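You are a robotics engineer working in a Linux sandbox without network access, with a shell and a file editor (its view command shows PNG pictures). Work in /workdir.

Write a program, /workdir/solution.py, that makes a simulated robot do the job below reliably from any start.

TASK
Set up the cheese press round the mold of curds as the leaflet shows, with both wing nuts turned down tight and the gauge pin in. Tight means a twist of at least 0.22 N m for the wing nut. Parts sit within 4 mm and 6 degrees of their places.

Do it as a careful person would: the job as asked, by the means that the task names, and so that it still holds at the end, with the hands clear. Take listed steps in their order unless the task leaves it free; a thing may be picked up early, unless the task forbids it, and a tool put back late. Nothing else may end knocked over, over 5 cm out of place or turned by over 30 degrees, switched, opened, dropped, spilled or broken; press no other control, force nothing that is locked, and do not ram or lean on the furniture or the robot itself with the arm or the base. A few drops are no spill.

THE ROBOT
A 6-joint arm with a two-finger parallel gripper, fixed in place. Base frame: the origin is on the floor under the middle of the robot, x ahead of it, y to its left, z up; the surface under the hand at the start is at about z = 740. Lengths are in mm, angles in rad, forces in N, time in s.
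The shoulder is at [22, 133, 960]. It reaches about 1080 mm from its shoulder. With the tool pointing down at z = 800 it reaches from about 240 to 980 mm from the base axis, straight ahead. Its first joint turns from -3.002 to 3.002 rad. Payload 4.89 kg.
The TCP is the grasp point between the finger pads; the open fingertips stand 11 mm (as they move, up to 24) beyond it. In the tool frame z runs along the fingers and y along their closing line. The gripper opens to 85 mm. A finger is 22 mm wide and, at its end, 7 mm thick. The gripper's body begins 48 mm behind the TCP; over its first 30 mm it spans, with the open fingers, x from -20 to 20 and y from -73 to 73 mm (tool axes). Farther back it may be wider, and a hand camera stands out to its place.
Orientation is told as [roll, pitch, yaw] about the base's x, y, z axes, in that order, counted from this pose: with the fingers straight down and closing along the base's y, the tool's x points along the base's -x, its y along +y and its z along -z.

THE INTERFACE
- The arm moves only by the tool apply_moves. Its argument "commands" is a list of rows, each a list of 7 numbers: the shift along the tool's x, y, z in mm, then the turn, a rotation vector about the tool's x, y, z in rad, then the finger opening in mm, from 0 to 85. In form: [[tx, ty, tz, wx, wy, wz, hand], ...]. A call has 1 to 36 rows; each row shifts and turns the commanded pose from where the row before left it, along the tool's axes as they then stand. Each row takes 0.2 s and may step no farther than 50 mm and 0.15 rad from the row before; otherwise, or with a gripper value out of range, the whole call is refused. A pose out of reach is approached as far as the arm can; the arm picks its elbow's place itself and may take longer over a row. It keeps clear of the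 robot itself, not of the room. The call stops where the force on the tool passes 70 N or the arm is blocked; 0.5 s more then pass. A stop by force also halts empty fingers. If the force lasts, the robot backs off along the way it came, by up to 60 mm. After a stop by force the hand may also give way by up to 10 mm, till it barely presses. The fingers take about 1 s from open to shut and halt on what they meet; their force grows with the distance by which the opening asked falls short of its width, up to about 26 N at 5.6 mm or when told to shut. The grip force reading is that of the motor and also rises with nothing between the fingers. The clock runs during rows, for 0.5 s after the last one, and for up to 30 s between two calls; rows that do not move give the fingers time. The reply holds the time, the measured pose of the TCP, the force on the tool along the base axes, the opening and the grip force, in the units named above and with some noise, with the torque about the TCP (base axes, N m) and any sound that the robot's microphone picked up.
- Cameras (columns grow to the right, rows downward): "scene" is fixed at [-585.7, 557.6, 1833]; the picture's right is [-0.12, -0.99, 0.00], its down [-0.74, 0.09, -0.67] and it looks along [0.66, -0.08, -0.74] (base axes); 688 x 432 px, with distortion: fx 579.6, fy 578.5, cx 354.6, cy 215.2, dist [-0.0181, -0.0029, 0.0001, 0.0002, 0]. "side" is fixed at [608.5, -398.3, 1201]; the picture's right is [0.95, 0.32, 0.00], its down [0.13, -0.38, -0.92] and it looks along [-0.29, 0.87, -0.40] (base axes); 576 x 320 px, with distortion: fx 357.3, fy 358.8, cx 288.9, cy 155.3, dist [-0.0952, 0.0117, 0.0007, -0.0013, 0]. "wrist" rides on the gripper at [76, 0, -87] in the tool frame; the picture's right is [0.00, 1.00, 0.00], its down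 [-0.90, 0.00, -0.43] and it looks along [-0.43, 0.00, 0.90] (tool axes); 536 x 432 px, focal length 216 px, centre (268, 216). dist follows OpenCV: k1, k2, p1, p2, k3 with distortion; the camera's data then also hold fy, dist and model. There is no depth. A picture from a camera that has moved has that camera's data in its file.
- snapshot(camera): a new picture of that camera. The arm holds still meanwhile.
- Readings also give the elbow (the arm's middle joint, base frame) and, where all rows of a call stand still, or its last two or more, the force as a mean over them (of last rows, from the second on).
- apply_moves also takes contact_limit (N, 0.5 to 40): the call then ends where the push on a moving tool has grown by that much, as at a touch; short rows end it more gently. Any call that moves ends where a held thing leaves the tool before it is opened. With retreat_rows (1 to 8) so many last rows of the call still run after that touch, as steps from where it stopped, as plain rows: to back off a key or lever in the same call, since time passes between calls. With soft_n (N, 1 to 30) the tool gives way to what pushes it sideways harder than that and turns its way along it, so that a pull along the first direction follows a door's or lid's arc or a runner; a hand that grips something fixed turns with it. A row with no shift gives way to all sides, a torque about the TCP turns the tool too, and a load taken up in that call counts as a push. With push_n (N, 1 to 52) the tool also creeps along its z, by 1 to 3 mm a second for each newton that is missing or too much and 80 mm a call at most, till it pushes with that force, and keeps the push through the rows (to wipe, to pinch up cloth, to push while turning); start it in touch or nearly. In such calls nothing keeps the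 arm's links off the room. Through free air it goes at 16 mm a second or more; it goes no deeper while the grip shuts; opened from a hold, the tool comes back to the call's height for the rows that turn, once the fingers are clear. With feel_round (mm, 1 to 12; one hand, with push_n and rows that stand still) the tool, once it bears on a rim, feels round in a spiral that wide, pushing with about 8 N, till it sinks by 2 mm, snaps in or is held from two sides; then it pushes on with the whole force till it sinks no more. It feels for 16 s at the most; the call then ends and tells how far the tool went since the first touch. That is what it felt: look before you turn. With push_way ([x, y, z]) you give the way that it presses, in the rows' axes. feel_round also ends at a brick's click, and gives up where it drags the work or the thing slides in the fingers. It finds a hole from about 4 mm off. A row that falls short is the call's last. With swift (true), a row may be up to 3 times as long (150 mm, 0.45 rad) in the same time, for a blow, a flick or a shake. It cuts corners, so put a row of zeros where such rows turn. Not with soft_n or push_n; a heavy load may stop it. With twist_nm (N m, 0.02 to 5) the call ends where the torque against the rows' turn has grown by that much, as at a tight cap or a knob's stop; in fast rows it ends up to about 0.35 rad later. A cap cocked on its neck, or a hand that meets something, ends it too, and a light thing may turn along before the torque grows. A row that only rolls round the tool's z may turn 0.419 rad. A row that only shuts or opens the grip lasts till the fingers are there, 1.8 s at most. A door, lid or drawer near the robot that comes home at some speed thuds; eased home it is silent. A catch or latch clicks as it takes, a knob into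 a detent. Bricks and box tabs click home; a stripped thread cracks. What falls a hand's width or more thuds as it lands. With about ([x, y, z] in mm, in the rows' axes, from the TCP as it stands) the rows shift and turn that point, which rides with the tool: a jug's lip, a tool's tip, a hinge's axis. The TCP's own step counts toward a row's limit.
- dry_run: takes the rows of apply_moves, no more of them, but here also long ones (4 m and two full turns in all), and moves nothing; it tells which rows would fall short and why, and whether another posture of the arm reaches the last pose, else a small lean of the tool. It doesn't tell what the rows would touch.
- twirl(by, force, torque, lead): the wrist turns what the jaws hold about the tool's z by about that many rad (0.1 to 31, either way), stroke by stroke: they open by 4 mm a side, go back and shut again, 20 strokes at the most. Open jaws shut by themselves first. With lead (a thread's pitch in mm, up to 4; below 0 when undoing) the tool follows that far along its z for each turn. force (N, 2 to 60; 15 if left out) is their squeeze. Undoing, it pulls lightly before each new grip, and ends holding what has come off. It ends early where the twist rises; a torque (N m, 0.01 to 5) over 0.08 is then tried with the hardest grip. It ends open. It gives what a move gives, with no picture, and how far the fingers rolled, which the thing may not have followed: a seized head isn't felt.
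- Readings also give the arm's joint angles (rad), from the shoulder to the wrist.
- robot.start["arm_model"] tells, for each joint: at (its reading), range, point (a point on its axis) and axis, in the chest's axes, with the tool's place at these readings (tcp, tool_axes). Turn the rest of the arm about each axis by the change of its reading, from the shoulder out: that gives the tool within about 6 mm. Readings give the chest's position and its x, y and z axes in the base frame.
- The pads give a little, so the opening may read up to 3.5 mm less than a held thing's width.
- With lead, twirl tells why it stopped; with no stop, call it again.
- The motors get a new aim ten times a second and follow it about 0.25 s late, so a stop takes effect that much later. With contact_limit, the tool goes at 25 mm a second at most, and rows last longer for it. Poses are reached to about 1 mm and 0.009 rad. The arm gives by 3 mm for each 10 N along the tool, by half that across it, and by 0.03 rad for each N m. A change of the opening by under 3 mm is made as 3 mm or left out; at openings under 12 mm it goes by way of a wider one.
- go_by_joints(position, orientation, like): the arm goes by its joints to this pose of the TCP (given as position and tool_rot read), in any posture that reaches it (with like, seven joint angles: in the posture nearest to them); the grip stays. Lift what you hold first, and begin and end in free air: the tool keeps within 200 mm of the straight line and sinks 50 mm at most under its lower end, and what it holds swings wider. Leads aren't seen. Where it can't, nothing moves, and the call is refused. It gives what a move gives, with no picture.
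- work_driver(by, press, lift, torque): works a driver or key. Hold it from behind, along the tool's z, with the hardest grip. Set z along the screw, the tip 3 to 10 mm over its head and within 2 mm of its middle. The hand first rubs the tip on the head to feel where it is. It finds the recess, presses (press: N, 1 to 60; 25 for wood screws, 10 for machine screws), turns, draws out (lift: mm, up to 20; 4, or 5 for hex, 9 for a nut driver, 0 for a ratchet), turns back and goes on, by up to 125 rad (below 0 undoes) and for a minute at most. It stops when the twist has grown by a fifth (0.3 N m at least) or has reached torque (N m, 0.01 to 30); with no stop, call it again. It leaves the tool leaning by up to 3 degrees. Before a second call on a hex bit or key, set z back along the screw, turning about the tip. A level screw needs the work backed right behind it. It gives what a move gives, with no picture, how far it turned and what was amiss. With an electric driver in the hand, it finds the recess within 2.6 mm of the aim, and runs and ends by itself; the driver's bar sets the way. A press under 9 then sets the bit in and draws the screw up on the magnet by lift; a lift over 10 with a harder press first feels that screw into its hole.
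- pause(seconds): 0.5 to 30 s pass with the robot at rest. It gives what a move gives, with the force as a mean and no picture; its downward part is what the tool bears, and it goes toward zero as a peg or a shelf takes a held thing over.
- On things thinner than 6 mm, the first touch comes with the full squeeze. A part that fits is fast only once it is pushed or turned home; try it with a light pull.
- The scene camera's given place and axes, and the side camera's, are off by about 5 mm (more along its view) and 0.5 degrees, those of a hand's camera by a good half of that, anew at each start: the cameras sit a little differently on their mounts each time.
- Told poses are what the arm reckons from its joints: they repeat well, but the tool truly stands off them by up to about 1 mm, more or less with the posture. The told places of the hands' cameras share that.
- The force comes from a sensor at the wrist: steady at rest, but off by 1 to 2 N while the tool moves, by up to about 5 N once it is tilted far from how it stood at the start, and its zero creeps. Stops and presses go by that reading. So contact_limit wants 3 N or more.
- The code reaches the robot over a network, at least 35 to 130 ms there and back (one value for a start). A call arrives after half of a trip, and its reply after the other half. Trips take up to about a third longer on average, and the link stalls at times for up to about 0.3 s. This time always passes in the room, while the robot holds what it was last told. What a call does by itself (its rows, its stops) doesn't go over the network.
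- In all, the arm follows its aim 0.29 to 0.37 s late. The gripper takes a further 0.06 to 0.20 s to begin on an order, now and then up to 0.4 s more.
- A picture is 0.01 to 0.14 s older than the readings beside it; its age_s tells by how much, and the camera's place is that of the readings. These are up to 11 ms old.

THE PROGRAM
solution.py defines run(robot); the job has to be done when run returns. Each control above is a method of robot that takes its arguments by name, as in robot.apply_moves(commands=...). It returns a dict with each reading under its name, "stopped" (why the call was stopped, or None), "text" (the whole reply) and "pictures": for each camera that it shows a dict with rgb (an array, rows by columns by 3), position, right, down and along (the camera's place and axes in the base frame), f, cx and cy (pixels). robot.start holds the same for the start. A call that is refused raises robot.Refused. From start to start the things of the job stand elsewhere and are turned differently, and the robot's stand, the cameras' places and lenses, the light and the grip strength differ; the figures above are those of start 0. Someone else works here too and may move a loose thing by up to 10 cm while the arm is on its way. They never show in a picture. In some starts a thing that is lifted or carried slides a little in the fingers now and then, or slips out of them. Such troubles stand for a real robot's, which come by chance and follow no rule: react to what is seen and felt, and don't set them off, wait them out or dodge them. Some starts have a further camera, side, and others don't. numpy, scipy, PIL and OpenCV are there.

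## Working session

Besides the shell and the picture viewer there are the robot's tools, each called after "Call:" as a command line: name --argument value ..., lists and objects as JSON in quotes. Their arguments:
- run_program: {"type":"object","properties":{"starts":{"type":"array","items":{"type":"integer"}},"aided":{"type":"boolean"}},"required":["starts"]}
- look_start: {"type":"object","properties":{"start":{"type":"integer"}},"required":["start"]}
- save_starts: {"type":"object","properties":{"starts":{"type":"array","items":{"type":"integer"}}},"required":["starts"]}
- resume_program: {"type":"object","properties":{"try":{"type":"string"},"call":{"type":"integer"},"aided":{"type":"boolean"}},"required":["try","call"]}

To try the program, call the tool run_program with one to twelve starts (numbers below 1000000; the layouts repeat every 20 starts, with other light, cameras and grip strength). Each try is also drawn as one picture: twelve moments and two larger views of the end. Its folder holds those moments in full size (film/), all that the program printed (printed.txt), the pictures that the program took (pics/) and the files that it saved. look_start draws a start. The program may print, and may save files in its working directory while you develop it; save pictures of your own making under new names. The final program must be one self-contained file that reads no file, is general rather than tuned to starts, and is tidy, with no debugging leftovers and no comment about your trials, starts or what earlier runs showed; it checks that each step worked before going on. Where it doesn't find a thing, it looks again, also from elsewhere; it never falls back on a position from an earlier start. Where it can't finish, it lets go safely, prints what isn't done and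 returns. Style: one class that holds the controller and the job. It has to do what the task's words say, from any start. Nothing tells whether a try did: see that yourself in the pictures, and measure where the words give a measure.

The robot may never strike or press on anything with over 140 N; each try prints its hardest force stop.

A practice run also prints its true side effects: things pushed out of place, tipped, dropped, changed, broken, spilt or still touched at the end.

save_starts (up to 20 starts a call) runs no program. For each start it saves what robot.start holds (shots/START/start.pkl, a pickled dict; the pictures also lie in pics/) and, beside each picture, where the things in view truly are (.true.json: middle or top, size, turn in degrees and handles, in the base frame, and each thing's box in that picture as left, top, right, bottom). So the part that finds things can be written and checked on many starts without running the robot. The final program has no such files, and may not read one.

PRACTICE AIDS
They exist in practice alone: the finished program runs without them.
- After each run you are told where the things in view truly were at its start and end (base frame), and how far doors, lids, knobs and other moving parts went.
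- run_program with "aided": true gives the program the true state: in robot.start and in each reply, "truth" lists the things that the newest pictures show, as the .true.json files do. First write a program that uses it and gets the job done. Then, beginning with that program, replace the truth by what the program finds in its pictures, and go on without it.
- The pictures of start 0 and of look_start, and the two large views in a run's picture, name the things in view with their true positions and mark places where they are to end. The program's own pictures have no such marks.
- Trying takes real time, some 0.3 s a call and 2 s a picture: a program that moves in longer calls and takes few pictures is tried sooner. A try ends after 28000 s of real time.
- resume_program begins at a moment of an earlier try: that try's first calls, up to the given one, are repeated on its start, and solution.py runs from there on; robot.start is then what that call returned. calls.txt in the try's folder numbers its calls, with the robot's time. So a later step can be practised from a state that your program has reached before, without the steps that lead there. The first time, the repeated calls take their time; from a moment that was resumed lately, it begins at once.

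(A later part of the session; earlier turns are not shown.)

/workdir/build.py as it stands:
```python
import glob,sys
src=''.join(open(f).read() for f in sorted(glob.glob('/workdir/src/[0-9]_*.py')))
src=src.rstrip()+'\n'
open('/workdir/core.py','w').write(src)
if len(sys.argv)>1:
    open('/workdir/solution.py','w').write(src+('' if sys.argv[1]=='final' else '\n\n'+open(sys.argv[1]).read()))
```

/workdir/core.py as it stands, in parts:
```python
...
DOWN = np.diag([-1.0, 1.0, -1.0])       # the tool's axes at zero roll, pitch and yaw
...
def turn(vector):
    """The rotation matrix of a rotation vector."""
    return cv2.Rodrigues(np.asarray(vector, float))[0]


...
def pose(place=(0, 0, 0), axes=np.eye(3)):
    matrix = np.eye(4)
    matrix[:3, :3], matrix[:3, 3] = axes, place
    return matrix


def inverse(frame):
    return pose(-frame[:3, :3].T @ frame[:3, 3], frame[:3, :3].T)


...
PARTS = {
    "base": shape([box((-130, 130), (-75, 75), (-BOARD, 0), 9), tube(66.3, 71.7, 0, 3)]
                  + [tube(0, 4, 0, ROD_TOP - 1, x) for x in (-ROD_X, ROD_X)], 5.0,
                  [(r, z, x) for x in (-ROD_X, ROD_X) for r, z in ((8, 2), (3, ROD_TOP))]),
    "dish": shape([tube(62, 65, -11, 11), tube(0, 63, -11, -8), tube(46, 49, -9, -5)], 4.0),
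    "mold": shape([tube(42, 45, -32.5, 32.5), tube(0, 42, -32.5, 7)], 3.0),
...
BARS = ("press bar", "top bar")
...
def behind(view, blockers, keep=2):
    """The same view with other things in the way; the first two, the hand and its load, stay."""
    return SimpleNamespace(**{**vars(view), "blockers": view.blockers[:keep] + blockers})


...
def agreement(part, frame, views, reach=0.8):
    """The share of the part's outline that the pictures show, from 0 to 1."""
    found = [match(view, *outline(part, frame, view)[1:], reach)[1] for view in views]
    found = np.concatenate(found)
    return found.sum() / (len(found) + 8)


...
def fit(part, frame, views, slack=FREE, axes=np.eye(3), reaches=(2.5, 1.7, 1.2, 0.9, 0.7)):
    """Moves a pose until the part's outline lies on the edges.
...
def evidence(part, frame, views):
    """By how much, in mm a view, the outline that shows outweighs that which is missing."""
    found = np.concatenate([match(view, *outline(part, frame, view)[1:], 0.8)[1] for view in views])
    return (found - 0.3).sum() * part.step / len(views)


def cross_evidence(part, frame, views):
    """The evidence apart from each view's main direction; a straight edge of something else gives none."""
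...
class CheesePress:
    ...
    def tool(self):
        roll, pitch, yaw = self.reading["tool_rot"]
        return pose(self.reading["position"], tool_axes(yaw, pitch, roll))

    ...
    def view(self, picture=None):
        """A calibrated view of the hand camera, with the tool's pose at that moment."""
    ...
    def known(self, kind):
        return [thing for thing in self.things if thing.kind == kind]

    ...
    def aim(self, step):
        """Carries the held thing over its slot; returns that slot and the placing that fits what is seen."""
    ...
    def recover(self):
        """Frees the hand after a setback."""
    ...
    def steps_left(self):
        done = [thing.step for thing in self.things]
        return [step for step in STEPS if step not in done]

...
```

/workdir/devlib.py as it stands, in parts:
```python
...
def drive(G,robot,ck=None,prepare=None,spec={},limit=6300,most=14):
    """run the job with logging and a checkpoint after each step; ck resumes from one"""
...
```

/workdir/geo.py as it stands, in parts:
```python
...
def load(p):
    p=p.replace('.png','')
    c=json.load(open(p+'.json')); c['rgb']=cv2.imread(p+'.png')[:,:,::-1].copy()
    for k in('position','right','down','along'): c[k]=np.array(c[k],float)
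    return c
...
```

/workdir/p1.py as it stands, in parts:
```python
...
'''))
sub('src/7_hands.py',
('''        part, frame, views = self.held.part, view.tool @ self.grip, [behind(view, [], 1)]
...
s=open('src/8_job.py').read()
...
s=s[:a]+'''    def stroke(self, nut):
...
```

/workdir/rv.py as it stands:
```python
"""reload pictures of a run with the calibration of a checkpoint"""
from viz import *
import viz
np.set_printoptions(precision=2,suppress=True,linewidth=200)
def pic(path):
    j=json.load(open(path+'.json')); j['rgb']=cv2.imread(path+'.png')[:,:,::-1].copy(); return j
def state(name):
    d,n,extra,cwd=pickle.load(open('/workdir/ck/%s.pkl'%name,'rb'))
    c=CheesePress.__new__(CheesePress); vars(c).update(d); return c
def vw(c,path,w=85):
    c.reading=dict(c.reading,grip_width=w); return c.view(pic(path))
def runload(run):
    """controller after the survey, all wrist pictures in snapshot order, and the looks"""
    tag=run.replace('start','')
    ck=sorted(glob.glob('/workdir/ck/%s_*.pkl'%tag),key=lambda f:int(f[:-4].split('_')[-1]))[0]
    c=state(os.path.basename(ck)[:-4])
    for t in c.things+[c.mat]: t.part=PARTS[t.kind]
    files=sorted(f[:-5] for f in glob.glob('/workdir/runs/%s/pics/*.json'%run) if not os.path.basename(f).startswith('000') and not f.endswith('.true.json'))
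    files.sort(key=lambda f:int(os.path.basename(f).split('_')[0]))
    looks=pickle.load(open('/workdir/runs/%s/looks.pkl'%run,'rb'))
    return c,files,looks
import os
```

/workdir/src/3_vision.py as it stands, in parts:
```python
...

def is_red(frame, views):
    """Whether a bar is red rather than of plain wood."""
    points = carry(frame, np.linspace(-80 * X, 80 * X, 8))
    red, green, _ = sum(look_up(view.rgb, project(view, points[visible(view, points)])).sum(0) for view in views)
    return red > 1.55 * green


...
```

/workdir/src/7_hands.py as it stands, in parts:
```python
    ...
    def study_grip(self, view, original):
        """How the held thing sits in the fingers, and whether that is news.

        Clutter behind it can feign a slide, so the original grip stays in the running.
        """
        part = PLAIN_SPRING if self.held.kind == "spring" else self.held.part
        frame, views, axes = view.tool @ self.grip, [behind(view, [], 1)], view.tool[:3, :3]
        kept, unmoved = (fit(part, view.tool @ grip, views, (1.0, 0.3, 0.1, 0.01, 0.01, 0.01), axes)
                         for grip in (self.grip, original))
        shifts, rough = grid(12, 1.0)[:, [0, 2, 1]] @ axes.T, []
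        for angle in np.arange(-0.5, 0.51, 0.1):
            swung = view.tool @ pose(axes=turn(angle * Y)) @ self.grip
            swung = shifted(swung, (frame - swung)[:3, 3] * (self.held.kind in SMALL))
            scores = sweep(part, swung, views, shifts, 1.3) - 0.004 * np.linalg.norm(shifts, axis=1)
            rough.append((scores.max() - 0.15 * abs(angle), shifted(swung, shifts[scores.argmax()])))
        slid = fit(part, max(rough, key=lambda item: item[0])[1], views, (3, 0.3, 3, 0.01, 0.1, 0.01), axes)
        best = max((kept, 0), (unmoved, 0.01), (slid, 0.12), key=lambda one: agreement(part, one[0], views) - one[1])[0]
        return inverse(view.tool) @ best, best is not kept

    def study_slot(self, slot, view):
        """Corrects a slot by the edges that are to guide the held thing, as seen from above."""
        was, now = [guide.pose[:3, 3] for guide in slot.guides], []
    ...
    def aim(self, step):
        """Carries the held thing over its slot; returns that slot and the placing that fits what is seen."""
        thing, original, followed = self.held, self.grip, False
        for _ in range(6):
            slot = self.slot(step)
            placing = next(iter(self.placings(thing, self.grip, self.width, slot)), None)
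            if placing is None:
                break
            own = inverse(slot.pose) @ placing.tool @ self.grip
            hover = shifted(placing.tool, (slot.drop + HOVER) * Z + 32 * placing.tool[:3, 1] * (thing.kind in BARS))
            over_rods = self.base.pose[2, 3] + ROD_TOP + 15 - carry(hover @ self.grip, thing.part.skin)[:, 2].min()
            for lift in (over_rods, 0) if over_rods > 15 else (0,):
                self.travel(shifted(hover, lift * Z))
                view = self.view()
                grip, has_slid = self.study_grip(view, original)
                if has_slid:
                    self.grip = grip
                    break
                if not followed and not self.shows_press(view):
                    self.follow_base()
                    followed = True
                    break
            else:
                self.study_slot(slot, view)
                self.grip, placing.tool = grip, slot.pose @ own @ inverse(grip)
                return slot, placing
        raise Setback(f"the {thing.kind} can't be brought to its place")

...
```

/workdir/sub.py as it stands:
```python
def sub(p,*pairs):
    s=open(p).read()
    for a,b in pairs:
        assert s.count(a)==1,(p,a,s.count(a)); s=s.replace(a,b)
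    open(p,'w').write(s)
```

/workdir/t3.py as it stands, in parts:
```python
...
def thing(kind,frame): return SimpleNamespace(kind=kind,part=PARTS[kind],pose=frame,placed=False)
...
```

Call:
resume_program --try "034_start45" --call 182 --aided true

```text
start 45: the program ran to its end; ended at 723 s after 205 calls; force stops 0; side effects: none; picture: runs/036_start45/film.png
truly, at the start (base frame, mm): cheese press base middle [431.0, 672.0, 853.0], turned -45.0 degrees; whey dish middle [301.0, 866.0, 763.0], turned -45.0 degrees; curd mold middle [159.0, 909.0, 784.0], turned -45.0 degrees; follower disc middle [127.0, 668.0, 762.0], turned 46.0 degrees; pusher block middle [58.0, 850.0, 771.0], turned 25.0 degrees; press bar middle [325.0, 566.0, 760.0], turned -45.0 degrees; top bar middle [762.0, 481.0, 758.0], turned -129.0 degrees; spring seat middle [509.0, 260.0, 744.0], turned 132.0 degrees; press spring middle [648.0, 572.0, 768.0], turned 84.0 degrees; brass collar middle [506.0, 337.0, 756.0], turned 158.0 degrees; spring seat middle [509.0, 448.0, 756.0], turned -39.0 degrees; press spring middle [462.0, 306.0, 756.0], turned -52.0 degrees; brass collar middle [674.0, 359.0, 756.0], turned -24.0 degrees; gauge pin middle [601.0, 311.0, 792.0], turned -45.0 degrees; wing nut middle [477.0, 399.0, 760.0], turned -133.0 degrees; wing nut middle [629.0, 387.0, 760.0], turned -45.0 degrees
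truly, at the end (base frame, mm): cheese press base middle [431.0, 672.0, 853.0], turned -45.0 degrees; whey dish middle [431.0, 671.0, 790.0], turned -51.0 degrees; curd mold middle [431.0, 672.0, 815.0], turned -101.0 degrees; follower disc middle [430.0, 672.0, 837.0], turned 54.0 degrees; pusher block middle [430.0, 672.0, 851.0], turned 12.0 degrees; press bar middle [206.0, 846.0, 760.0], turned -104.0 degrees; top bar middle [588.0, 492.0, 758.0], turned -94.0 degrees; spring seat middle [509.0, 260.0, 744.0], turned 132.0 degrees; press spring middle [648.0, 572.0, 768.0], turned 84.0 degrees; brass collar middle [506.0, 337.0, 756.0], turned 158.0 degrees; spring seat middle [509.0, 448.0, 756.0], turned -39.0 degrees; press spring middle [462.0, 306.0, 756.0], turned -52.0 degrees; brass collar middle [674.0, 359.0, 756.0], turned -24.0 degrees; gauge pin middle [601.0, 311.0, 792.0], turned -45.0 degrees; wing nut middle [478.0, 400.0, 761.0], turned -133.0 degrees; wing nut middle [628.0, 388.0, 761.0], turned -45.0 degrees
press bar -90 [-89.95  -0.76  17.38]
no grasp press bar 90
press bar 45 [45.81 -0.8  18.74]
press bar -45 [-43.34  -0.63  18.27]
press bar 22 [22.87 -0.5  18.65]
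press bar 0 [ 0.64 -0.89 19.09]
top bar 90 [91.14 -0.33 18.12]
top bar -60 [-58.58  -1.2   17.51]
top bar 35 [36.09 -0.78 17.88]
top bar -25 [-24.52  -1.33  17.75]
top bar 0 [ 0.26 -0.59 17.74]
```

```bash
cd /workdir && cat > o40.py <<'EOF'
from rv import *
import time
c=state('034_45_168')
for t in c.things+[c.mat]: t.part=PARTS[t.kind]
D=pickle.load(open('ck/barslides.pkl','rb'))
ims=[]
for d in D:
    c.held=c.known(d['kind'])[0]; part=c.held.part
    c.reading=dict(c.reading,grip_width=d['width'])
    c.grip=pose((0,0,17.9),DOWN.T)
    v=c.view(d['picture']); views=[behind(v,[],1)]; axes=v.tool[:3,:3]
    ims.append(d['picture']['rgb'][:, 120:416])
    t0=time.time(); out=[]
    for x in range(-108,109,6):
        f=fit(part,v.tool@pose(x*X)@c.grip,views,(3,0.3,1,0.01,0.02,0.01),axes)
        out.append(((inverse(v.tool)@f)[0,3],evidence(part,f,views),agreement(part,f,views),cross_evidence(part,f,views)))
    out=np.array(out); k=out[18]
    print(d['kind'],d['local'].round(1),'kept',k.round(2),'%.1fs'%(time.time()-t0))
    for col in (1,2,3):
        b=out[out[:,col].argmax()]; rest=out[abs(out[:,0]-b[0])>8]; s=rest[rest[:,col].argmax()]
        print('    by',col,b.round(2),'second',s.round(2))
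cv2.imwrite('/tmp/bs.png',np.vstack([np.hstack(ims[:5]),np.hstack(ims[5:])])[:,:,::-1])
EOF
python3 o40.py
```

```text
press bar [-89.9  -0.8  17.4] kept [ 1.54 57.47  0.41 -7.45] 0.4s
    by 1 [-91.62 181.23   0.8   66.07] second [-100.06   96.01    0.56    7.49]
    by 2 [-91.62 181.23   0.8   66.07] second [-100.06   96.01    0.56    7.49]
    by 3 [-91.62 181.23   0.8   66.07] second [98.88 22.55  0.34 13.88]
press bar [45.8 -0.8 18.7] kept [  0.08 187.12   0.69 -12.  ] 0.3s
    by 1 [ 43.52 266.19   0.83  47.63] second [ 19.14 220.92   0.8    3.24]
    by 2 [ 43.52 266.19   0.83  47.63] second [ 19.14 220.92   0.8    3.24]
    by 3 [ 43.99 264.59   0.83  47.87] second [ 19.14 220.92   0.8    3.24]
press bar [-43.3  -0.6  18.3] kept [  1.2  135.23   0.58  -7.19] 0.3s
    by 1 [-45.01 202.51   0.74  36.62] second [-23.31 155.6    0.62   4.86]
    by 2 [-45.01 202.51   0.74  36.62] second [-23.31 155.6    0.62   4.86]
    by 3 [-45.01 202.51   0.74  36.62] second [-23.31 155.6    0.62   4.86]
press bar [22.9 -0.5 18.7] kept [ -0.03 193.96   0.71 -12.  ] 0.3s
    by 1 [ 21.45 232.72   0.83  13.39] second [ 29.91 212.85   0.75  -4.51]
    by 2 [ 21.45 232.72   0.83  13.39] second [ 11.96 201.38   0.75  -6.  ]
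    by 3 [ 21.45 232.72   0.83  13.39] second [ 29.91 212.85   0.75  -4.51]
press bar [ 0.6 -0.9 19.1] kept [  0.6  218.1    0.76   9.43] 0.3s
    by 1 [  0.6  218.1    0.76   9.43] second [ 18.12 211.61   0.79  -2.86]
    by 2 [ 18.12 211.61   0.79  -2.86] second [  0.6  218.1    0.76   9.43]
    by 3 [  0.6  218.1    0.76   9.43] second [ 18.12 211.61   0.79  -2.86]
top bar [91.1 -0.3 18.1] kept [ -2.16  75.49   0.43 -21.15] 0.4s
    by 1 [ 90.11 155.84   0.62  29.82] second [ -6.71 113.59   0.49   3.7 ]
    by 2 [ 90.11 155.84   0.62  29.82] second [ 78.11 103.85   0.5  -19.23]
    by 3 [ 90.11 155.84   0.62  29.82] second [ -6.71 113.59   0.49   3.7 ]
top bar [-58.6  -1.2  17.5] kept [ -1.28 132.6    0.53 -24.98] 0.3s
    by 1 [-59.73 235.77   0.78  70.04] second [ 35.06 178.79   0.62  12.92]
    by 2 [-59.73 235.77   0.78  70.04] second [ 35.06 178.79   0.62  12.92]
    by 3 [-59.73 235.77   0.78  70.04] second [ 35.06 178.79   0.62  12.92]
top bar [36.1 -0.8 17.9] kept [ -2.06 164.17   0.59 -16.76] 0.4s
    by 1 [ 35.06 235.38   0.73  44.14] second [ 24.28 166.27   0.59 -14.24]
    by 2 [ 35.06 235.38   0.73  44.14] second [ 13.13 163.97   0.61 -16.98]
    by 3 [ 35.06 235.38   0.73  44.14] second [-61.31 151.87   0.6    8.32]
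top bar [-24.5  -1.3  17.8] kept [ -1.49 152.8    0.57 -11.94] 0.4s
    by 1 [-24.38 212.31   0.69  26.03] second [ 69.65 158.56   0.6   22.83]
    by 2 [-24.38 212.31   0.69  26.03] second [ 69.65 158.56   0.6   22.83]
    by 3 [-24.38 212.31   0.69  26.03] second [ 69.65 158.56   0.6   22.83]
top bar [ 0.3 -0.6 17.7] kept [ -0.41 218.95   0.7   23.2 ] 0.4s
    by 1 [ -0.41 218.95   0.7   23.2 ] second [ 18.6  165.36   0.62 -19.72]
    by 2 [ -0.41 218.95   0.7   23.2 ] second [ 18.6  165.36   0.62 -19.72]
    by 3 [ -0.41 218.95   0.7   23.2 ] second [ 94.75 148.19   0.61  16.32]
```

View /tmp/bs.png

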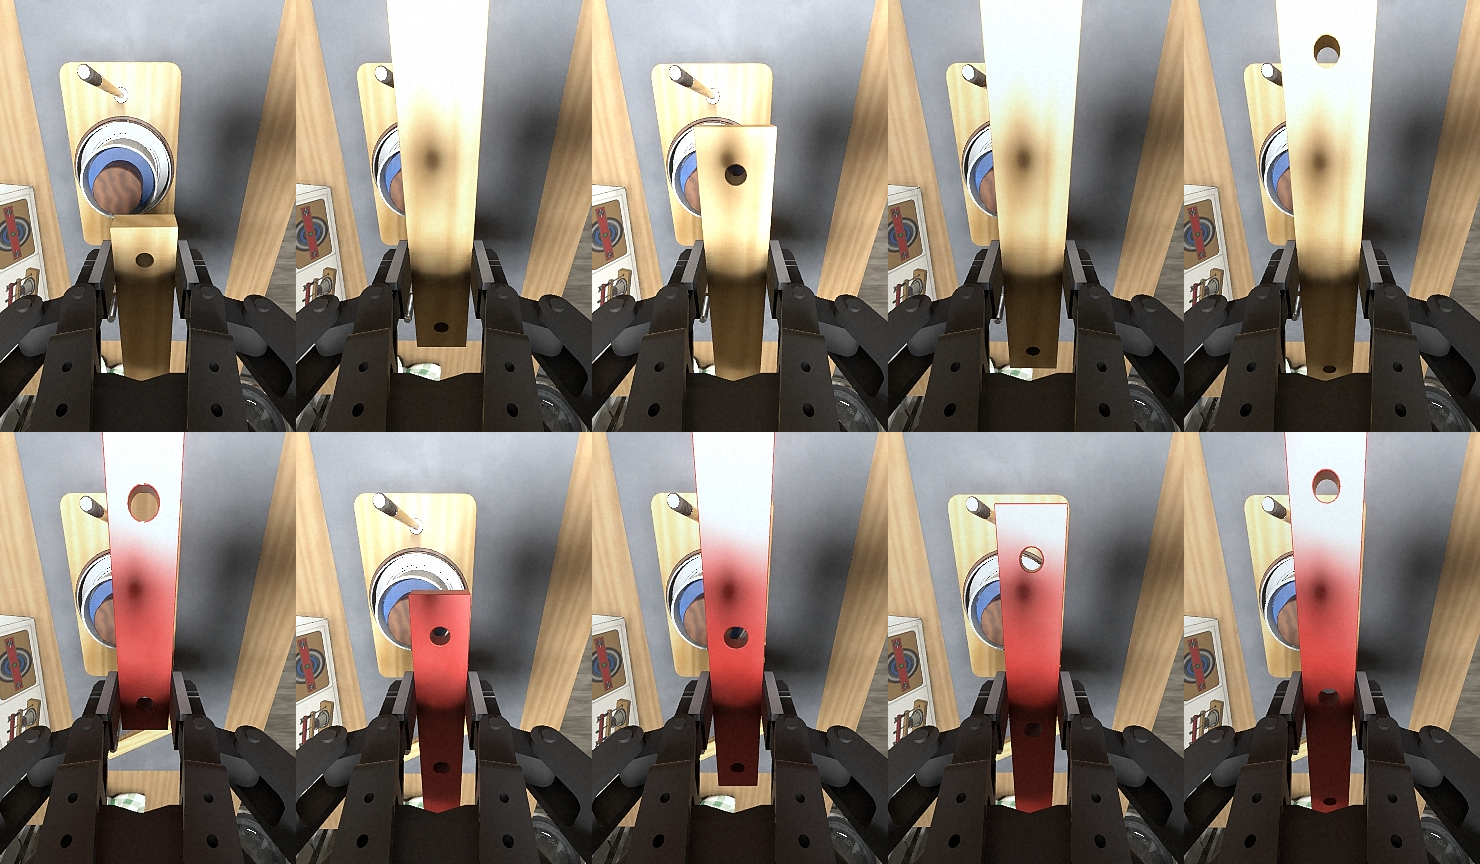

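```bash
cd /workdir && cat > /tmp/e.py <<'EOF'
import sys; sys.path.insert(0,'/workdir')
from sub import sub
sub('src/7_hands.py',
('''key=lambda one: agreement(part, one[0], views) - one[1])[0]
        return inverse(view.tool) @ best, best is not kept
''','''key=lambda one: agreement(part, one[0], views) - one[1])[0]
        if self.held.kind in BARS:
            best = slid_along(part, best, views, axes)
        return inverse(view.tool) @ best, best is not kept
'''),
('''            if placing is None:
                break
            own =''','''            if placing is None or thing.kind in BARS and abs(self.grip[0, 3]) > 30:      # it would tip on the rods
                break
            own ='''))
sub('src/3_vision.py',
('''def is_red(frame, views):''','''def slid_along(part, frame, views, axes):
    """A held bar's pose, or another along its length where its holes and ends plainly suit the views better."""
    fits = [fit(part, frame @ pose(x * X), views, (3, 0.3, 1, 0.01, 0.02, 0.01), axes) for x in np.r_[0, -132:133:6]]
    support = [evidence(part, one, views) + cross_evidence(part, one, views) for one in fits]
    return fits[np.argmax(support)] if max(support) > support[0] + 25 else frame


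def is_red(frame, views):'''))
EOF
python3 /tmp/e.py && python3 build.py && cat > o41.py <<'EOF'
from rv import *
import time
c=state('034_45_168')
for t in c.things+[c.mat]: t.part=PARTS[t.kind]
D=pickle.load(open('ck/barslides.pkl','rb'))
for d in D:
    c.held=c.known(d['kind'])[0]; part=c.held.part
    c.reading=dict(c.reading,grip_width=d['width'])
    for x0,z0,flip in ((0,17.9,0),(0,17.9,1),(d['local'][0]-1,17.9,0),(d['local'][0]+1,18.9,1),(d['local'][0]+4,17.9,0),(d['local'][0]-8,17.9,0),(24,17.9,0)):
        c.grip=pose((x0,0,z0),DOWN.T@turn(flip*np.pi*Z))
        v=c.view(d['picture']); t0=time.time()
        g,s=c.study_grip(v,c.grip)
        print(d['kind'],d['local'].round(1),'from %.0f'%x0,s,g[:3,3].round(1),'BAD' if abs(g[0,3]-d['local'][0])>3 else '','%.1fs'%(time.time()-t0))
EOF
python3 o41.py
```

```text
press bar [-89.9  -0.8  17.4] from 0 True [-91.6   0.6  18.4]  0.4s
press bar [-89.9  -0.8  17.4] from 0 True [-91.6   0.6  18.4]  0.4s
press bar [-89.9  -0.8  17.4] from -91 False [-91.4   0.3  17.9]  0.3s
press bar [-89.9  -0.8  17.4] from -89 False [-91.3   0.3  18.9]  0.3s
press bar [-89.9  -0.8  17.4] from -86 True [-91.7   0.3  18.3]  0.3s
press bar [-89.9  -0.8  17.4] from -98 True [-91.7   0.3  18.3]  0.3s
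press bar [-89.9  -0.8  17.4] from 24 True [-91.6   0.5  18.7]  0.4s
press bar [45.8 -0.8 18.7] from 0 True [43.4  0.  20.1]  0.4s
press bar [45.8 -0.8 18.7] from 0 True [43.4  0.  20.1]  0.4s
press bar [45.8 -0.8 18.7] from 45 True [43.5  0.  20. ]  0.4s
press bar [45.8 -0.8 18.7] from 47 False [45.5 -0.  19. ]  0.3s
press bar [45.8 -0.8 18.7] from 50 True [43.5  0.  20. ]  0.3s
press bar [45.8 -0.8 18.7] from 38 True [43.5  0.  20. ]  0.4s
press bar [45.8 -0.8 18.7] from 24 True [43.3  0.  20.1]  0.4s
press bar [-43.3  -0.6  18.3] from 0 True [-45.   -0.1  19.2]  0.4s
press bar [-43.3  -0.6  18.3] from 0 True [-44.7  -0.   20.3]  0.3s
press bar [-43.3  -0.6  18.3] from -44 False [-44.8  -0.   18. ]  0.3s
press bar [-43.3  -0.6  18.3] from -42 False [-43.9  -0.   18.9]  0.3s
press bar [-43.3  -0.6  18.3] from -39 True [-44.7  -0.   20.4]  0.3s
press bar [-43.3  -0.6  18.3] from -51 True [-44.7  -0.   20.4]  0.3s
press bar [-43.3  -0.6  18.3] from 24 True [-44.7  -0.   20.4]  0.3s
press bar [22.9 -0.5 18.7] from 0 True [21.5  0.1 19.3]  0.4s
press bar [22.9 -0.5 18.7] from 0 True [21.5  0.1 19.3]  0.4s
press bar [22.9 -0.5 18.7] from 22 True [20.7  0.1 19.5]  0.3s
press bar [22.9 -0.5 18.7] from 24 False [22.7  0.1 18.9]  0.3s
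press bar [22.9 -0.5 18.7] from 27 True [20.6  0.1 19.5]  0.3s
press bar [22.9 -0.5 18.7] from 15 True [21.   0.1 19.4]  0.3s
press bar [22.9 -0.5 18.7] from 24 True [20.8  0.1 19.5]  0.3s
press bar [ 0.6 -0.9 19.1] from 0 True [ 0.6  0.  20.2]  0.4s
press bar [ 0.6 -0.9 19.1] from 0 True [ 0.6  0.  20.1]  0.4s
press bar [ 0.6 -0.9 19.1] from -0 True [ 0.6  0.  20.1]  0.4s
press bar [ 0.6 -0.9 19.1] from 2 False [ 0.5  0.  19. ]  0.4s
press bar [ 0.6 -0.9 19.1] from 5 True [ 0.6  0.  20.1]  0.4s
press bar [ 0.6 -0.9 19.1] from -7 True [ 0.6  0.  20.1]  0.4s
press bar [ 0.6 -0.9 19.1] from 24 True [19.2  0.  20.3] BAD 0.3s
top bar [91.1 -0.3 18.1] from 0 True [88.7 -0.1 19.9]  0.4s
top bar [91.1 -0.3 18.1] from 0 True [88.7 -0.1 19.9]  0.4s
top bar [91.1 -0.3 18.1] from 90 False [89.8 -0.1 17.9]  0.3s
top bar [91.1 -0.3 18.1] from 92 False [90.  -0.  18.9]  0.3s
top bar [91.1 -0.3 18.1] from 95 True [88.7 -0.1 19.9]  0.3s
top bar [91.1 -0.3 18.1] from 83 True [88.1  0.2 22.2]  0.3s
top bar [91.1 -0.3 18.1] from 24 True [90.2  0.  19.7]  0.4s
top bar [-58.6  -1.2  17.5] from 0 True [-59.7   0.   18.5]  0.4s
top bar [-58.6  -1.2  17.5] from 0 True [-59.7   0.   18.5]  0.4s
top bar [-58.6  -1.2  17.5] from -60 False [-59.5   0.   18. ]  0.4s
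top bar [-58.6  -1.2  17.5] from -58 False [-59.7   0.   18.9]  0.4s
top bar [-58.6  -1.2  17.5] from -55 True [-59.7   0.   18.5]  0.4s
top bar [-58.6  -1.2  17.5] from -67 True [-59.7   0.   18.5]  0.4s
top bar [-58.6  -1.2  17.5] from 24 True [-59.7   0.   18.6]  0.4s
top bar [36.1 -0.8 17.9] from 0 True [35.1  0.3 17.9]  0.3s
top bar [36.1 -0.8 17.9] from 0 True [35.1  0.3 17.9]  0.4s
top bar [36.1 -0.8 17.9] from 35 False [35.1  0.3 17.9]  0.3s
top bar [36.1 -0.8 17.9] from 37 False [34.8  0.2 18.9]  0.4s
top bar [36.1 -0.8 17.9] from 40 True [34.  -0.1 20.6]  0.4s
top bar [36.1 -0.8 17.9] from 28 True [34.  -0.1 20.6]  0.4s
top bar [36.1 -0.8 17.9] from 24 True [34.  -0.1 20.7]  0.4s
top bar [-24.5  -1.3  17.8] from 0 True [-25.4   0.   18.6]  0.4s
top bar [-24.5  -1.3  17.8] from 0 True [-25.4   0.   18.6]  0.4s
top bar [-24.5  -1.3  17.8] from -26 False [-25.4   0.   17.9]  0.4s
top bar [-24.5  -1.3  17.8] from -24 False [-24.4   0.1  18.9]  0.4s
top bar [-24.5  -1.3  17.8] from -21 True [-25.8  -0.   18.9]  0.4s
top bar [-24.5  -1.3  17.8] from -33 True [-25.8  -0.   18.9]  0.4s
top bar [-24.5  -1.3  17.8] from 24 True [-25.3   0.   18.7]  0.4s
top bar [ 0.3 -0.6 17.7] from 0 False [-0.2 -0.  17.9]  0.4s
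top bar [ 0.3 -0.6 17.7] from 0 False [-0.3 -0.  17.9]  0.4s
top bar [ 0.3 -0.6 17.7] from -1 False [-0.2 -0.  17.9]  0.4s
top bar [ 0.3 -0.6 17.7] from 1 False [-0.5 -0.1 18.9]  0.4s
top bar [ 0.3 -0.6 17.7] from 4 True [-0.4 -0.1 18.4]  0.4s
top bar [ 0.3 -0.6 17.7] from -8 True [-2.1 -0.  19.7]  0.4s
top bar [ 0.3 -0.6 17.7] from 24 True [-0.4 -0.  18.3]  0.4s
```

```bash
cd /workdir && cat > t11.py <<'EOF'
import sys; sys.path.insert(0,"/workdir")
import devlib
def run(robot):
    def prepare(c):
        c.reading=robot.start; c.opening=25.0; c.width=34.0
        c.held=c.known('press bar')[0]; c.grip=pose((-0.36,0,17.89),DOWN.T)
        try: c.aim(c.steps_left()[0]); print('aim passed',c.grip[:3,3])
        except Setback as e: print('setback',e,c.grip[:3,3]); c.recover()
    devlib.drive(globals(),robot,'034_45_168',prepare,limit=200)
EOF
python3 build.py t11.py
```

```text
(no output)
```

Call:
resume_program --try "034_start45" --call 182

```text
start 45: the program ran to its end; ended at 444 s after 64 calls; force stops 0; side effects: none; picture: runs/037_start45/film.png
truly, at the start (base frame, mm): cheese press base middle [431.0, 672.0, 853.0], turned -45.0 degrees; whey dish middle [301.0, 866.0, 763.0], turned -45.0 degrees; curd mold middle [159.0, 909.0, 784.0], turned -45.0 degrees; follower disc middle [127.0, 668.0, 762.0], turned 46.0 degrees; pusher block middle [58.0, 850.0, 771.0], turned 25.0 degrees; press bar middle [325.0, 566.0, 760.0], turned -45.0 degrees; top bar middle [762.0, 481.0, 758.0], turned -129.0 degrees; spring seat middle [509.0, 260.0, 744.0], turned 132.0 degrees; press spring middle [648.0, 572.0, 768.0], turned 84.0 degrees; brass collar middle [506.0, 337.0, 756.0], turned 158.0 degrees; spring seat middle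 [509.0, 448.0, 756.0], turned -39.0 degrees; press spring middle [462.0, 306.0, 756.0], turned -52.0 degrees; brass collar middle [674.0, 359.0, 756.0], turned -24.0 degrees; gauge pin middle [601.0, 311.0, 792.0], turned -45.0 degrees; wing nut middle [477.0, 399.0, 760.0], turned -133.0 degrees; wing nut middle [629.0, 387.0, 760.0], turned -45.0 degrees
truly, at the end (base frame, mm): cheese press base middle [431.0, 672.0, 853.0], turned -45.0 degrees; whey dish middle [431.0, 671.0, 790.0], turned -51.0 degrees; curd mold middle [431.0, 672.0, 815.0], turned -101.0 degrees; follower disc middle [430.0, 672.0, 837.0], turned 54.0 degrees; pusher block middle [429.0, 672.0, 851.0], turned 12.0 degrees; press bar middle [432.0, 671.0, 932.0], turned -44.0 degrees; top bar middle [762.0, 481.0, 758.0], turned -129.0 degrees; spring seat middle [509.0, 260.0, 744.0], turned 132.0 degrees; press spring middle [648.0, 572.0, 768.0], turned 84.0 degrees; brass collar middle [506.0, 337.0, 756.0], turned 158.0 degrees; spring seat middle [509.0, 448.0, 756.0], turned -39.0 degrees; press spring middle [462.0, 306.0, 756.0], turned -52.0 degrees; brass collar middle [674.0, 358.0, 756.0], turned -24.0 degrees; gauge pin middle [601.0, 311.0, 792.0], turned -45.0 degrees; wing nut middle [478.0, 400.0, 761.0], turned -133.0 degrees; wing nut middle [628.0, 388.0, 761.0], turned -45.0 degrees
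setback the press bar can't be brought to its place [-91.55   0.51  18.41]
CUT OFF at press bar
real 279 s, cpu 5 s, setbacks ['the press bar is not in its place']
```

```bash
cd /workdir && cut -c1-230 runs/037_start45/log.txt | sed -e 's/stopped in row \([0-9]*\):.*/STOP \1/' | tail -75
```

```text
  #180 R48 snap wrist
  #181 R51 apply n=9  t=364 p=[156.5 886.7 863.8] r=[ 0.  0. 45.] F=[ 0.3 -1.2  0.3] M=[0.19 0.03 0.01] w=85.3 g=0 j6=0.53  
  #182 R52 snap wrist
#182 find press bar 0.89 400.79 [206.41 844.11 760.11] axis 1.00 - True
  #183 R55 apply n=10  t=367 p=[206.8 844.  818.1] r=[ 0.2  0.  76.8] F=[ 0.4  0.2 -0.4] M=[-0.03  0.07  0.  ] w=46.4 g=0 j6=-0.10  
  #184 R56 snap wrist
  #185 R58 apply n=11 {'contact_limit': 5.0} t=370 p=[207.  844.2 786.2] r=[ 0.2  0.  76.8] F=[ 0.1 -0.2  0.5] M=[0.04 0.02 0.  ] w=46.4 g=0 j6=-0.10  
  #186 R59 apply n=2  t=372 p=[206.5 844.5 784. ] r=[-0.3  0.5 76.2] F=[ 0.9 -0.3  0.2] M=[0.04 0.13 0.01] w=46.4 g=0 j6=-0.09  
  #187 R60 apply n=1  t=372 p=[206.7 844.4 785.1] r=[-0.3  0.5 76.8] F=[0.7 0.1 0.3] M=[0.   0.1  0.01] w=46.4 g=0 j6=-0.10  
  #188 R62 apply n=7 {'contact_limit': 4.0} t=375 p=[206.6 844.5 778.7] r=[-0.3  0.5 76.7] F=[ 0.7 -0.5  0.8] M=[0.1 0.1 0. ] w=46.4 g=0 j6=-0.10  
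#188 reach 3.63 2.00 False [ 0.06 -0.03  1.06]
  #189 R70 apply n=1  t=377 p=[206.6 844.5 778.8] r=[-0.3  0.5 76.7] F=[ 0.8 -0.7  0.2] M=[ 0.12  0.12 -0.02] w=34.0 g=43 j6=-0.10  
  #190 R74 apply n=3 {'contact_limit': 15.0} t=379 p=[206.8 844.3 808.4] r=[-0.3  0.5 76.7] F=[ 0.3 -0.1 -1. ] M=[ 0.    0.04 -0.01] w=34.0 g=43 j6=-0.10  
#190 pick press bar z [-0.  0. -1.] seen 0.87 w 34 34.00 grip [-0.08 -0.   18.78]
#190 take press bar 0 0.15
  #191 R81 apply n=15  t=383 p=[ 406.9  648.8 1005.7] r=[ -0.2  -0.1 134.8] F=[ 0.  -0.2 -1. ] M=[ 0.05  0.01 -0.01] w=34.0 g=43 j6=-1.46  
  #192 R81 snap wrist
#192 study_grip press bar False False 0.69 0.77 [ 0.53 -0.02  0.07] [0.74 0.   1.5 ] [ 0.01 -0.02  0.19]
#192 shows_press True 607.29
#192 study_slot 0.74 [[-1.02 -1.06 -0.  ] [-0.09  0.18 -0.  ]]
#192 aim press bar 0 [ 0.01 -0.01 -1.  ]
  #193 R85 apply n=2  t=384 p=[429.3 671.9 993.2] r=[ -0.2   0.9 135.7] F=[ 0.  -0.4 -0.7] M=[ 0.05  0.02 -0.01] w=34.0 g=43 j6=-1.47  
  #194 R86 apply n=2  t=386 p=[428.5 672.3 985.2] r=[ -0.2   0.9 135.7] F=[-0.1  0.2 -0.8] M=[-0.03 -0.01  0.02] w=34.0 g=43 j6=-1.47  
  #195 R93 apply n=36 {'contact_limit': 4.0} t=388 p=[428.9 672.2 980.9] r=[ -0.2   0.6 135.8] F=[-0.1 -0.2 -0.1] M=[0.06 0.04 0.02] w=34.0 g=43 j6=-1.47 STOP 8
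#195 tap [429. 672.] 88 -1.50 (83.94 [ 0.4  -0.16])
  #196 R96 apply n=1  t=389 p=[428.9 672.3 984.7] r=[  0.2   0.9 135.8] F=[-0.1 -0.4 -1.1] M=[ 0.05 -0.01  0.  ] w=34.0 g=43 j6=-1.47  
  #197 R97 apply n=2  t=390 p=[427.8 670.7 985.4] r=[ -0.2   0.6 135.8] F=[-0.1 -0.1 -0.3] M=[ 0.03 -0.01  0.  ] w=34.0 g=43 j6=-1.48  
  #198 R105 apply n=36 {'contact_limit': 4.0} t=392 p=[428.  670.8 980.2] r=[ -0.3   0.2 136. ] F=[ 0.6  0.2 -0.2] M=[0.04 0.08 0.04] w=34.0 g=42 j6=-1.48 STOP 9
#198 tap [428. 671.] 87.94 -1.50 (83.24 [0.3  0.14])
  #199 R108 apply n=1  t=393 p=[428.3 670.8 984. ] r=[ -0.1   0.9 136. ] F=[ 0.5 -0.3 -0.7] M=[0.07 0.07 0.  ] w=34.0 g=44 j6=-1.48  
  #200 R110 apply n=2  t=394 p=[427.8 672.9 984.7] r=[ -0.1   0.9 135.5] F=[ 0.  -0.5  0.3] M=[ 0.09  0.02 -0.01] w=34.0 g=43 j6=-1.46  
  #201 R117 apply n=36 {'contact_limit': 4.0} t=397 p=[427.8 673.  980.8] r=[ -0.2   0.6 135.5] F=[ 0.  -0.2  1.4] M=[0.1  0.03 0.01] w=34.0 g=43 j6=-1.47 STOP 8
#201 tap [428. 673.] 87.24 -1.50 (83.84 [0.   0.15])
  #202 R119 apply n=1  t=398 p=[427.8 672.9 984.6] r=[ -0.2   0.7 135.5] F=[ 0.1  0.2 -0.8] M=[-0.02  0.02 -0.01] w=34.0 g=43 j6=-1.47  
  #203 R121 apply n=2  t=399 p=[429.4 670.9 984.7] r=[ -0.2   0.6 135.5] F=[-0.1 -0.2 -1.1] M=[0.05 0.   0.  ] w=34.0 g=43 j6=-1.47  
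  #204 R124 apply n=1  t=400 p=[430.3 670.7 984.4] r=[ -0.2   0.6 135.5] F=[-0.5 -0.1 -0.6] M=[ 0.01 -0.06  0.  ] w=34.0 g=43 j6=-1.47  
  #205 R139 apply n=36 {'contact_limit': 4.0} t=404 p=[430.8 671.3 964.8] r=[ -0.2   0.7 135.7] F=[ 0.9  0.6 -1.1] M=[ 0.09  0.01 -0.14] w=34.0 g=43 j6=-1.47 STOP 17
#205 tap [430. 671.] 87.84 -1.50 (67.84 [0.71 0.7 ])
  #206 R144 apply n=1  t=404 p=[430.8 671.1 968.3] r=[ -0.3   0.6 135.6] F=[ 0.2  2.3 -1.8] M=[ 0.12 -0.04 -0.23] w=34.0 g=43 j6=-1.47  
  #207 R148 apply n=2  t=406 p=[430.5 671.7 969.6] r=[  0.1   1.  135.6] F=[ 2.5  0.7 -0.8] M=[ 0.05 -0.06 -0.24] w=34.0 g=43 j6=-1.47  
  #208 R151 apply n=1  t=406 p=[430.5 672.  968.7] r=[  0.1   0.7 135.8] F=[1.1 0.3 0.4] M=[ 0.15  0.08 -0.12] w=34.0 g=43 j6=-1.48  
  #209 R171 apply n=36 {'contact_limit': 4.0} t=410 p=[430.5 671.9 950.7] r=[  0.1   0.6 135.8] F=[ 0.8 -0.3  0.8] M=[ 0.11  0.22 -0.12] w=34.0 g=43 j6=-1.48 STOP 17
#209 tap [430. 672.] 71.84 -1.50 (53.74 [-0.05 -0.19])
  #210 R175 apply n=1  t=411 p=[430.5 671.6 954.1] r=[  0.2   0.9 135.9] F=[ 0.6 -0.5 -1.4] M=[ 0.08  0.07 -0.08] w=34.0 g=43 j6=-1.48  
  #211 R180 apply n=2  t=412 p=[429.9 671.1 954.9] r=[ -0.3   0.7 135.5] F=[ 2.3  1.2 -1. ] M=[ 0.07  0.06 -0.23] w=34.0 g=43 j6=-1.47  
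  #212 R191 apply n=36 {'contact_limit': 4.0} t=415 p=[430.4 671.1 949.7] r=[ -0.3   0.5 135.6] F=[1.3 0.8 0.3] M=[ 0.12  0.1  -0.14] w=34.0 g=43 j6=-1.47 STOP 10
#212 tap [430. 671.] 57.74 -1.50 (52.74 [ 0.35 -0.06])
  #213 R195 apply n=1  t=416 p=[430.  671.4 953.3] r=[ -0.3   0.7 135.5] F=[ 0.8  2.1 -1.6] M=[ 0.07 -0.07 -0.27] w=34.0 g=43 j6=-1.47  
  #214 R198 apply n=2  t=417 p=[430.3 671.2 954. ] r=[  0.    1.  135.6] F=[ 2.   0.4 -1.2] M=[ 0.11 -0.02 -0.22] w=34.0 g=43 j6=-1.47  
  #215 R202 apply n=1  t=418 p=[429.7 672.7 953.6] r=[  0.1   0.9 135.8] F=[ 0.7  0.  -0.8] M=[ 0.07  0.01 -0.06] w=34.0 g=43 j6=-1.47  
  #216 R210 apply n=36 {'contact_limit': 4.0} t=420 p=[429.6 672.7 950.5] r=[  0.1   1.1 135.9] F=[ 0.1 -0.4  0.6] M=[ 0.02  0.   -0.04] w=34.0 g=43 j6=-1.47 STOP 7
#216 tap [430. 672.] 56.74 -1.50 (53.54 [-0.19 -0.06])
  #217 R216 apply n=1  t=421 p=[429.6 672.5 954.4] r=[  0.1   0.9 135.9] F=[-0.1 -0.5 -0.1] M=[ 0.11 -0.05 -0.04] w=34.0 g=43 j6=-1.47  
  #218 R221 apply n=2  t=422 p=[430.5 671.9 954.7] r=[  0.1   0.9 135.9] F=[-0.2  0.   0.1] M=[ 0.03 -0.03 -0.03] w=34.0 g=42 j6=-1.48  
  #219 R227 apply n=1  t=423 p=[430.3 672.  954.5] r=[ -0.1   0.9 135.9] F=[-1.3 -0.5  0.6] M=[ 0.09 -0.08 -0.81] w=34.0 g=43 j6=-1.48  
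  #220 R239 apply n=36 {'contact_limit': 4.0} t=426 p=[430.5 671.7 950.6] r=[ -0.1   0.9 136.6] F=[0.6 0.8 0.6] M=[-0.01  0.18 -0.76] w=34.4 g=43 j6=-1.49 STOP 8
#220 tap [430. 672.] 57.54 -1.50 (53.64 [ 0.48 -0.1 ])
  #221 R243 apply n=1  t=426 p=[430.7 671.7 953.1] r=[ -0.1   0.9 136.7] F=[ 0.5  0.5 -3.4] M=[-0.13  0.05 -0.84] w=34.4 g=43 j6=-1.49  
  #222 R248 apply n=2  t=428 p=[430.  671.7 956.4] r=[ -0.1   1.  136.5] F=[ 3.4  3.1 -2.5] M=[-0.13 -0.04 -0.4 ] w=34.4 g=44 j6=-1.48  
  #223 R252 apply n=1  t=428 p=[430.  670.6 954.6] r=[ -0.3   0.8 135.9] F=[2.1 2.6 0.5] M=[ 0.1   0.09 -0.05] w=34.0 g=43 j6=-1.48  
  #224 R260 apply n=36 {'contact_limit': 4.0} t=431 p=[430.4 671.  950.5] r=[ -0.4   0.8 136. ] F=[1.5 4.  0.2] M=[ 0.06 -0.09 -0.27] w=34.0 g=43 j6=-1.48 STOP 8
#224 tap [430. 671.] 57.64 -1.50 (53.54 [0.31 0.61])
#224 lower press bar 8 53.54
  #225 R265 apply n=1  t=432 p=[430.4 671.  950.4] r=[ -0.4   0.8 135.8] F=[0.2 0.3 0.9] M=[-0.03  0.05 -0.01] w=46.0 g=0 j6=-1.48  
  #226 R266 apply n=3  t=434 p=[428.7 670.1 986.3] r=[ -0.5   0.8 134.8] F=[-0.1  0.2 -0.1] M=[ 0.    0.01 -0.03] w=46.0 g=0 j6=-1.46  
  #227 R272 apply n=17  t=438 p=[468.  632.2 982.4] r=[ 0.   0.2 44.8] F=[ 0.1 -0.3  0.8] M=[0.07 0.02 0.  ] w=85.3 g=0 j6=0.04  
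  #228 R273 snap wrist
  #229 R274 apply n=4  t=440 p=[390.2 710.3 983. ] r=[-0.1  0.2 44.8] F=[0.8 0.  0.9] M=[0.02 0.12 0.  ] w=85.3 g=0 j6=0.18  
  #230 R275 snap wrist
#230 check FAILED[the press bar is not in its place] press bar 0.13 0.73 [ 1.85 -0.45 53.41] [  1.55   0.29 153.41] -
#230 advance FAILED[the press bar is not in its place] press bar 440.10 275.57 4.77
  #231 R277 apply n=1  t=442 p=[390.3 710.1 983.2] r=[-0.1  0.2 44.8] F=[ 0.7 -0.7  1. ] M=[ 0.09  0.1  -0.02] w=85.3 g=0 j6=0.18  
  #232 R279 apply n=6 {'contact_limit': 10.0} t=444 p=[ 390.5  710.1 1013.2] r=[-0.1  0.2 44.8] F=[ 0.5  0.3 -0.1] M=[-0.04  0.08 -0.03] w=85.3 g=0 j6=0.18  
#232 recover ?
#232 work FAILED[] (namespace(kind='press bar', x=0, height=100, drop=84, guide='rod') namespace(kind='seat', x=95.0, height=112, drop=68, guide='rod') namespace(kind='seat', x=-95.0, height=112, drop=68, guide='rod') namespace(ki
```

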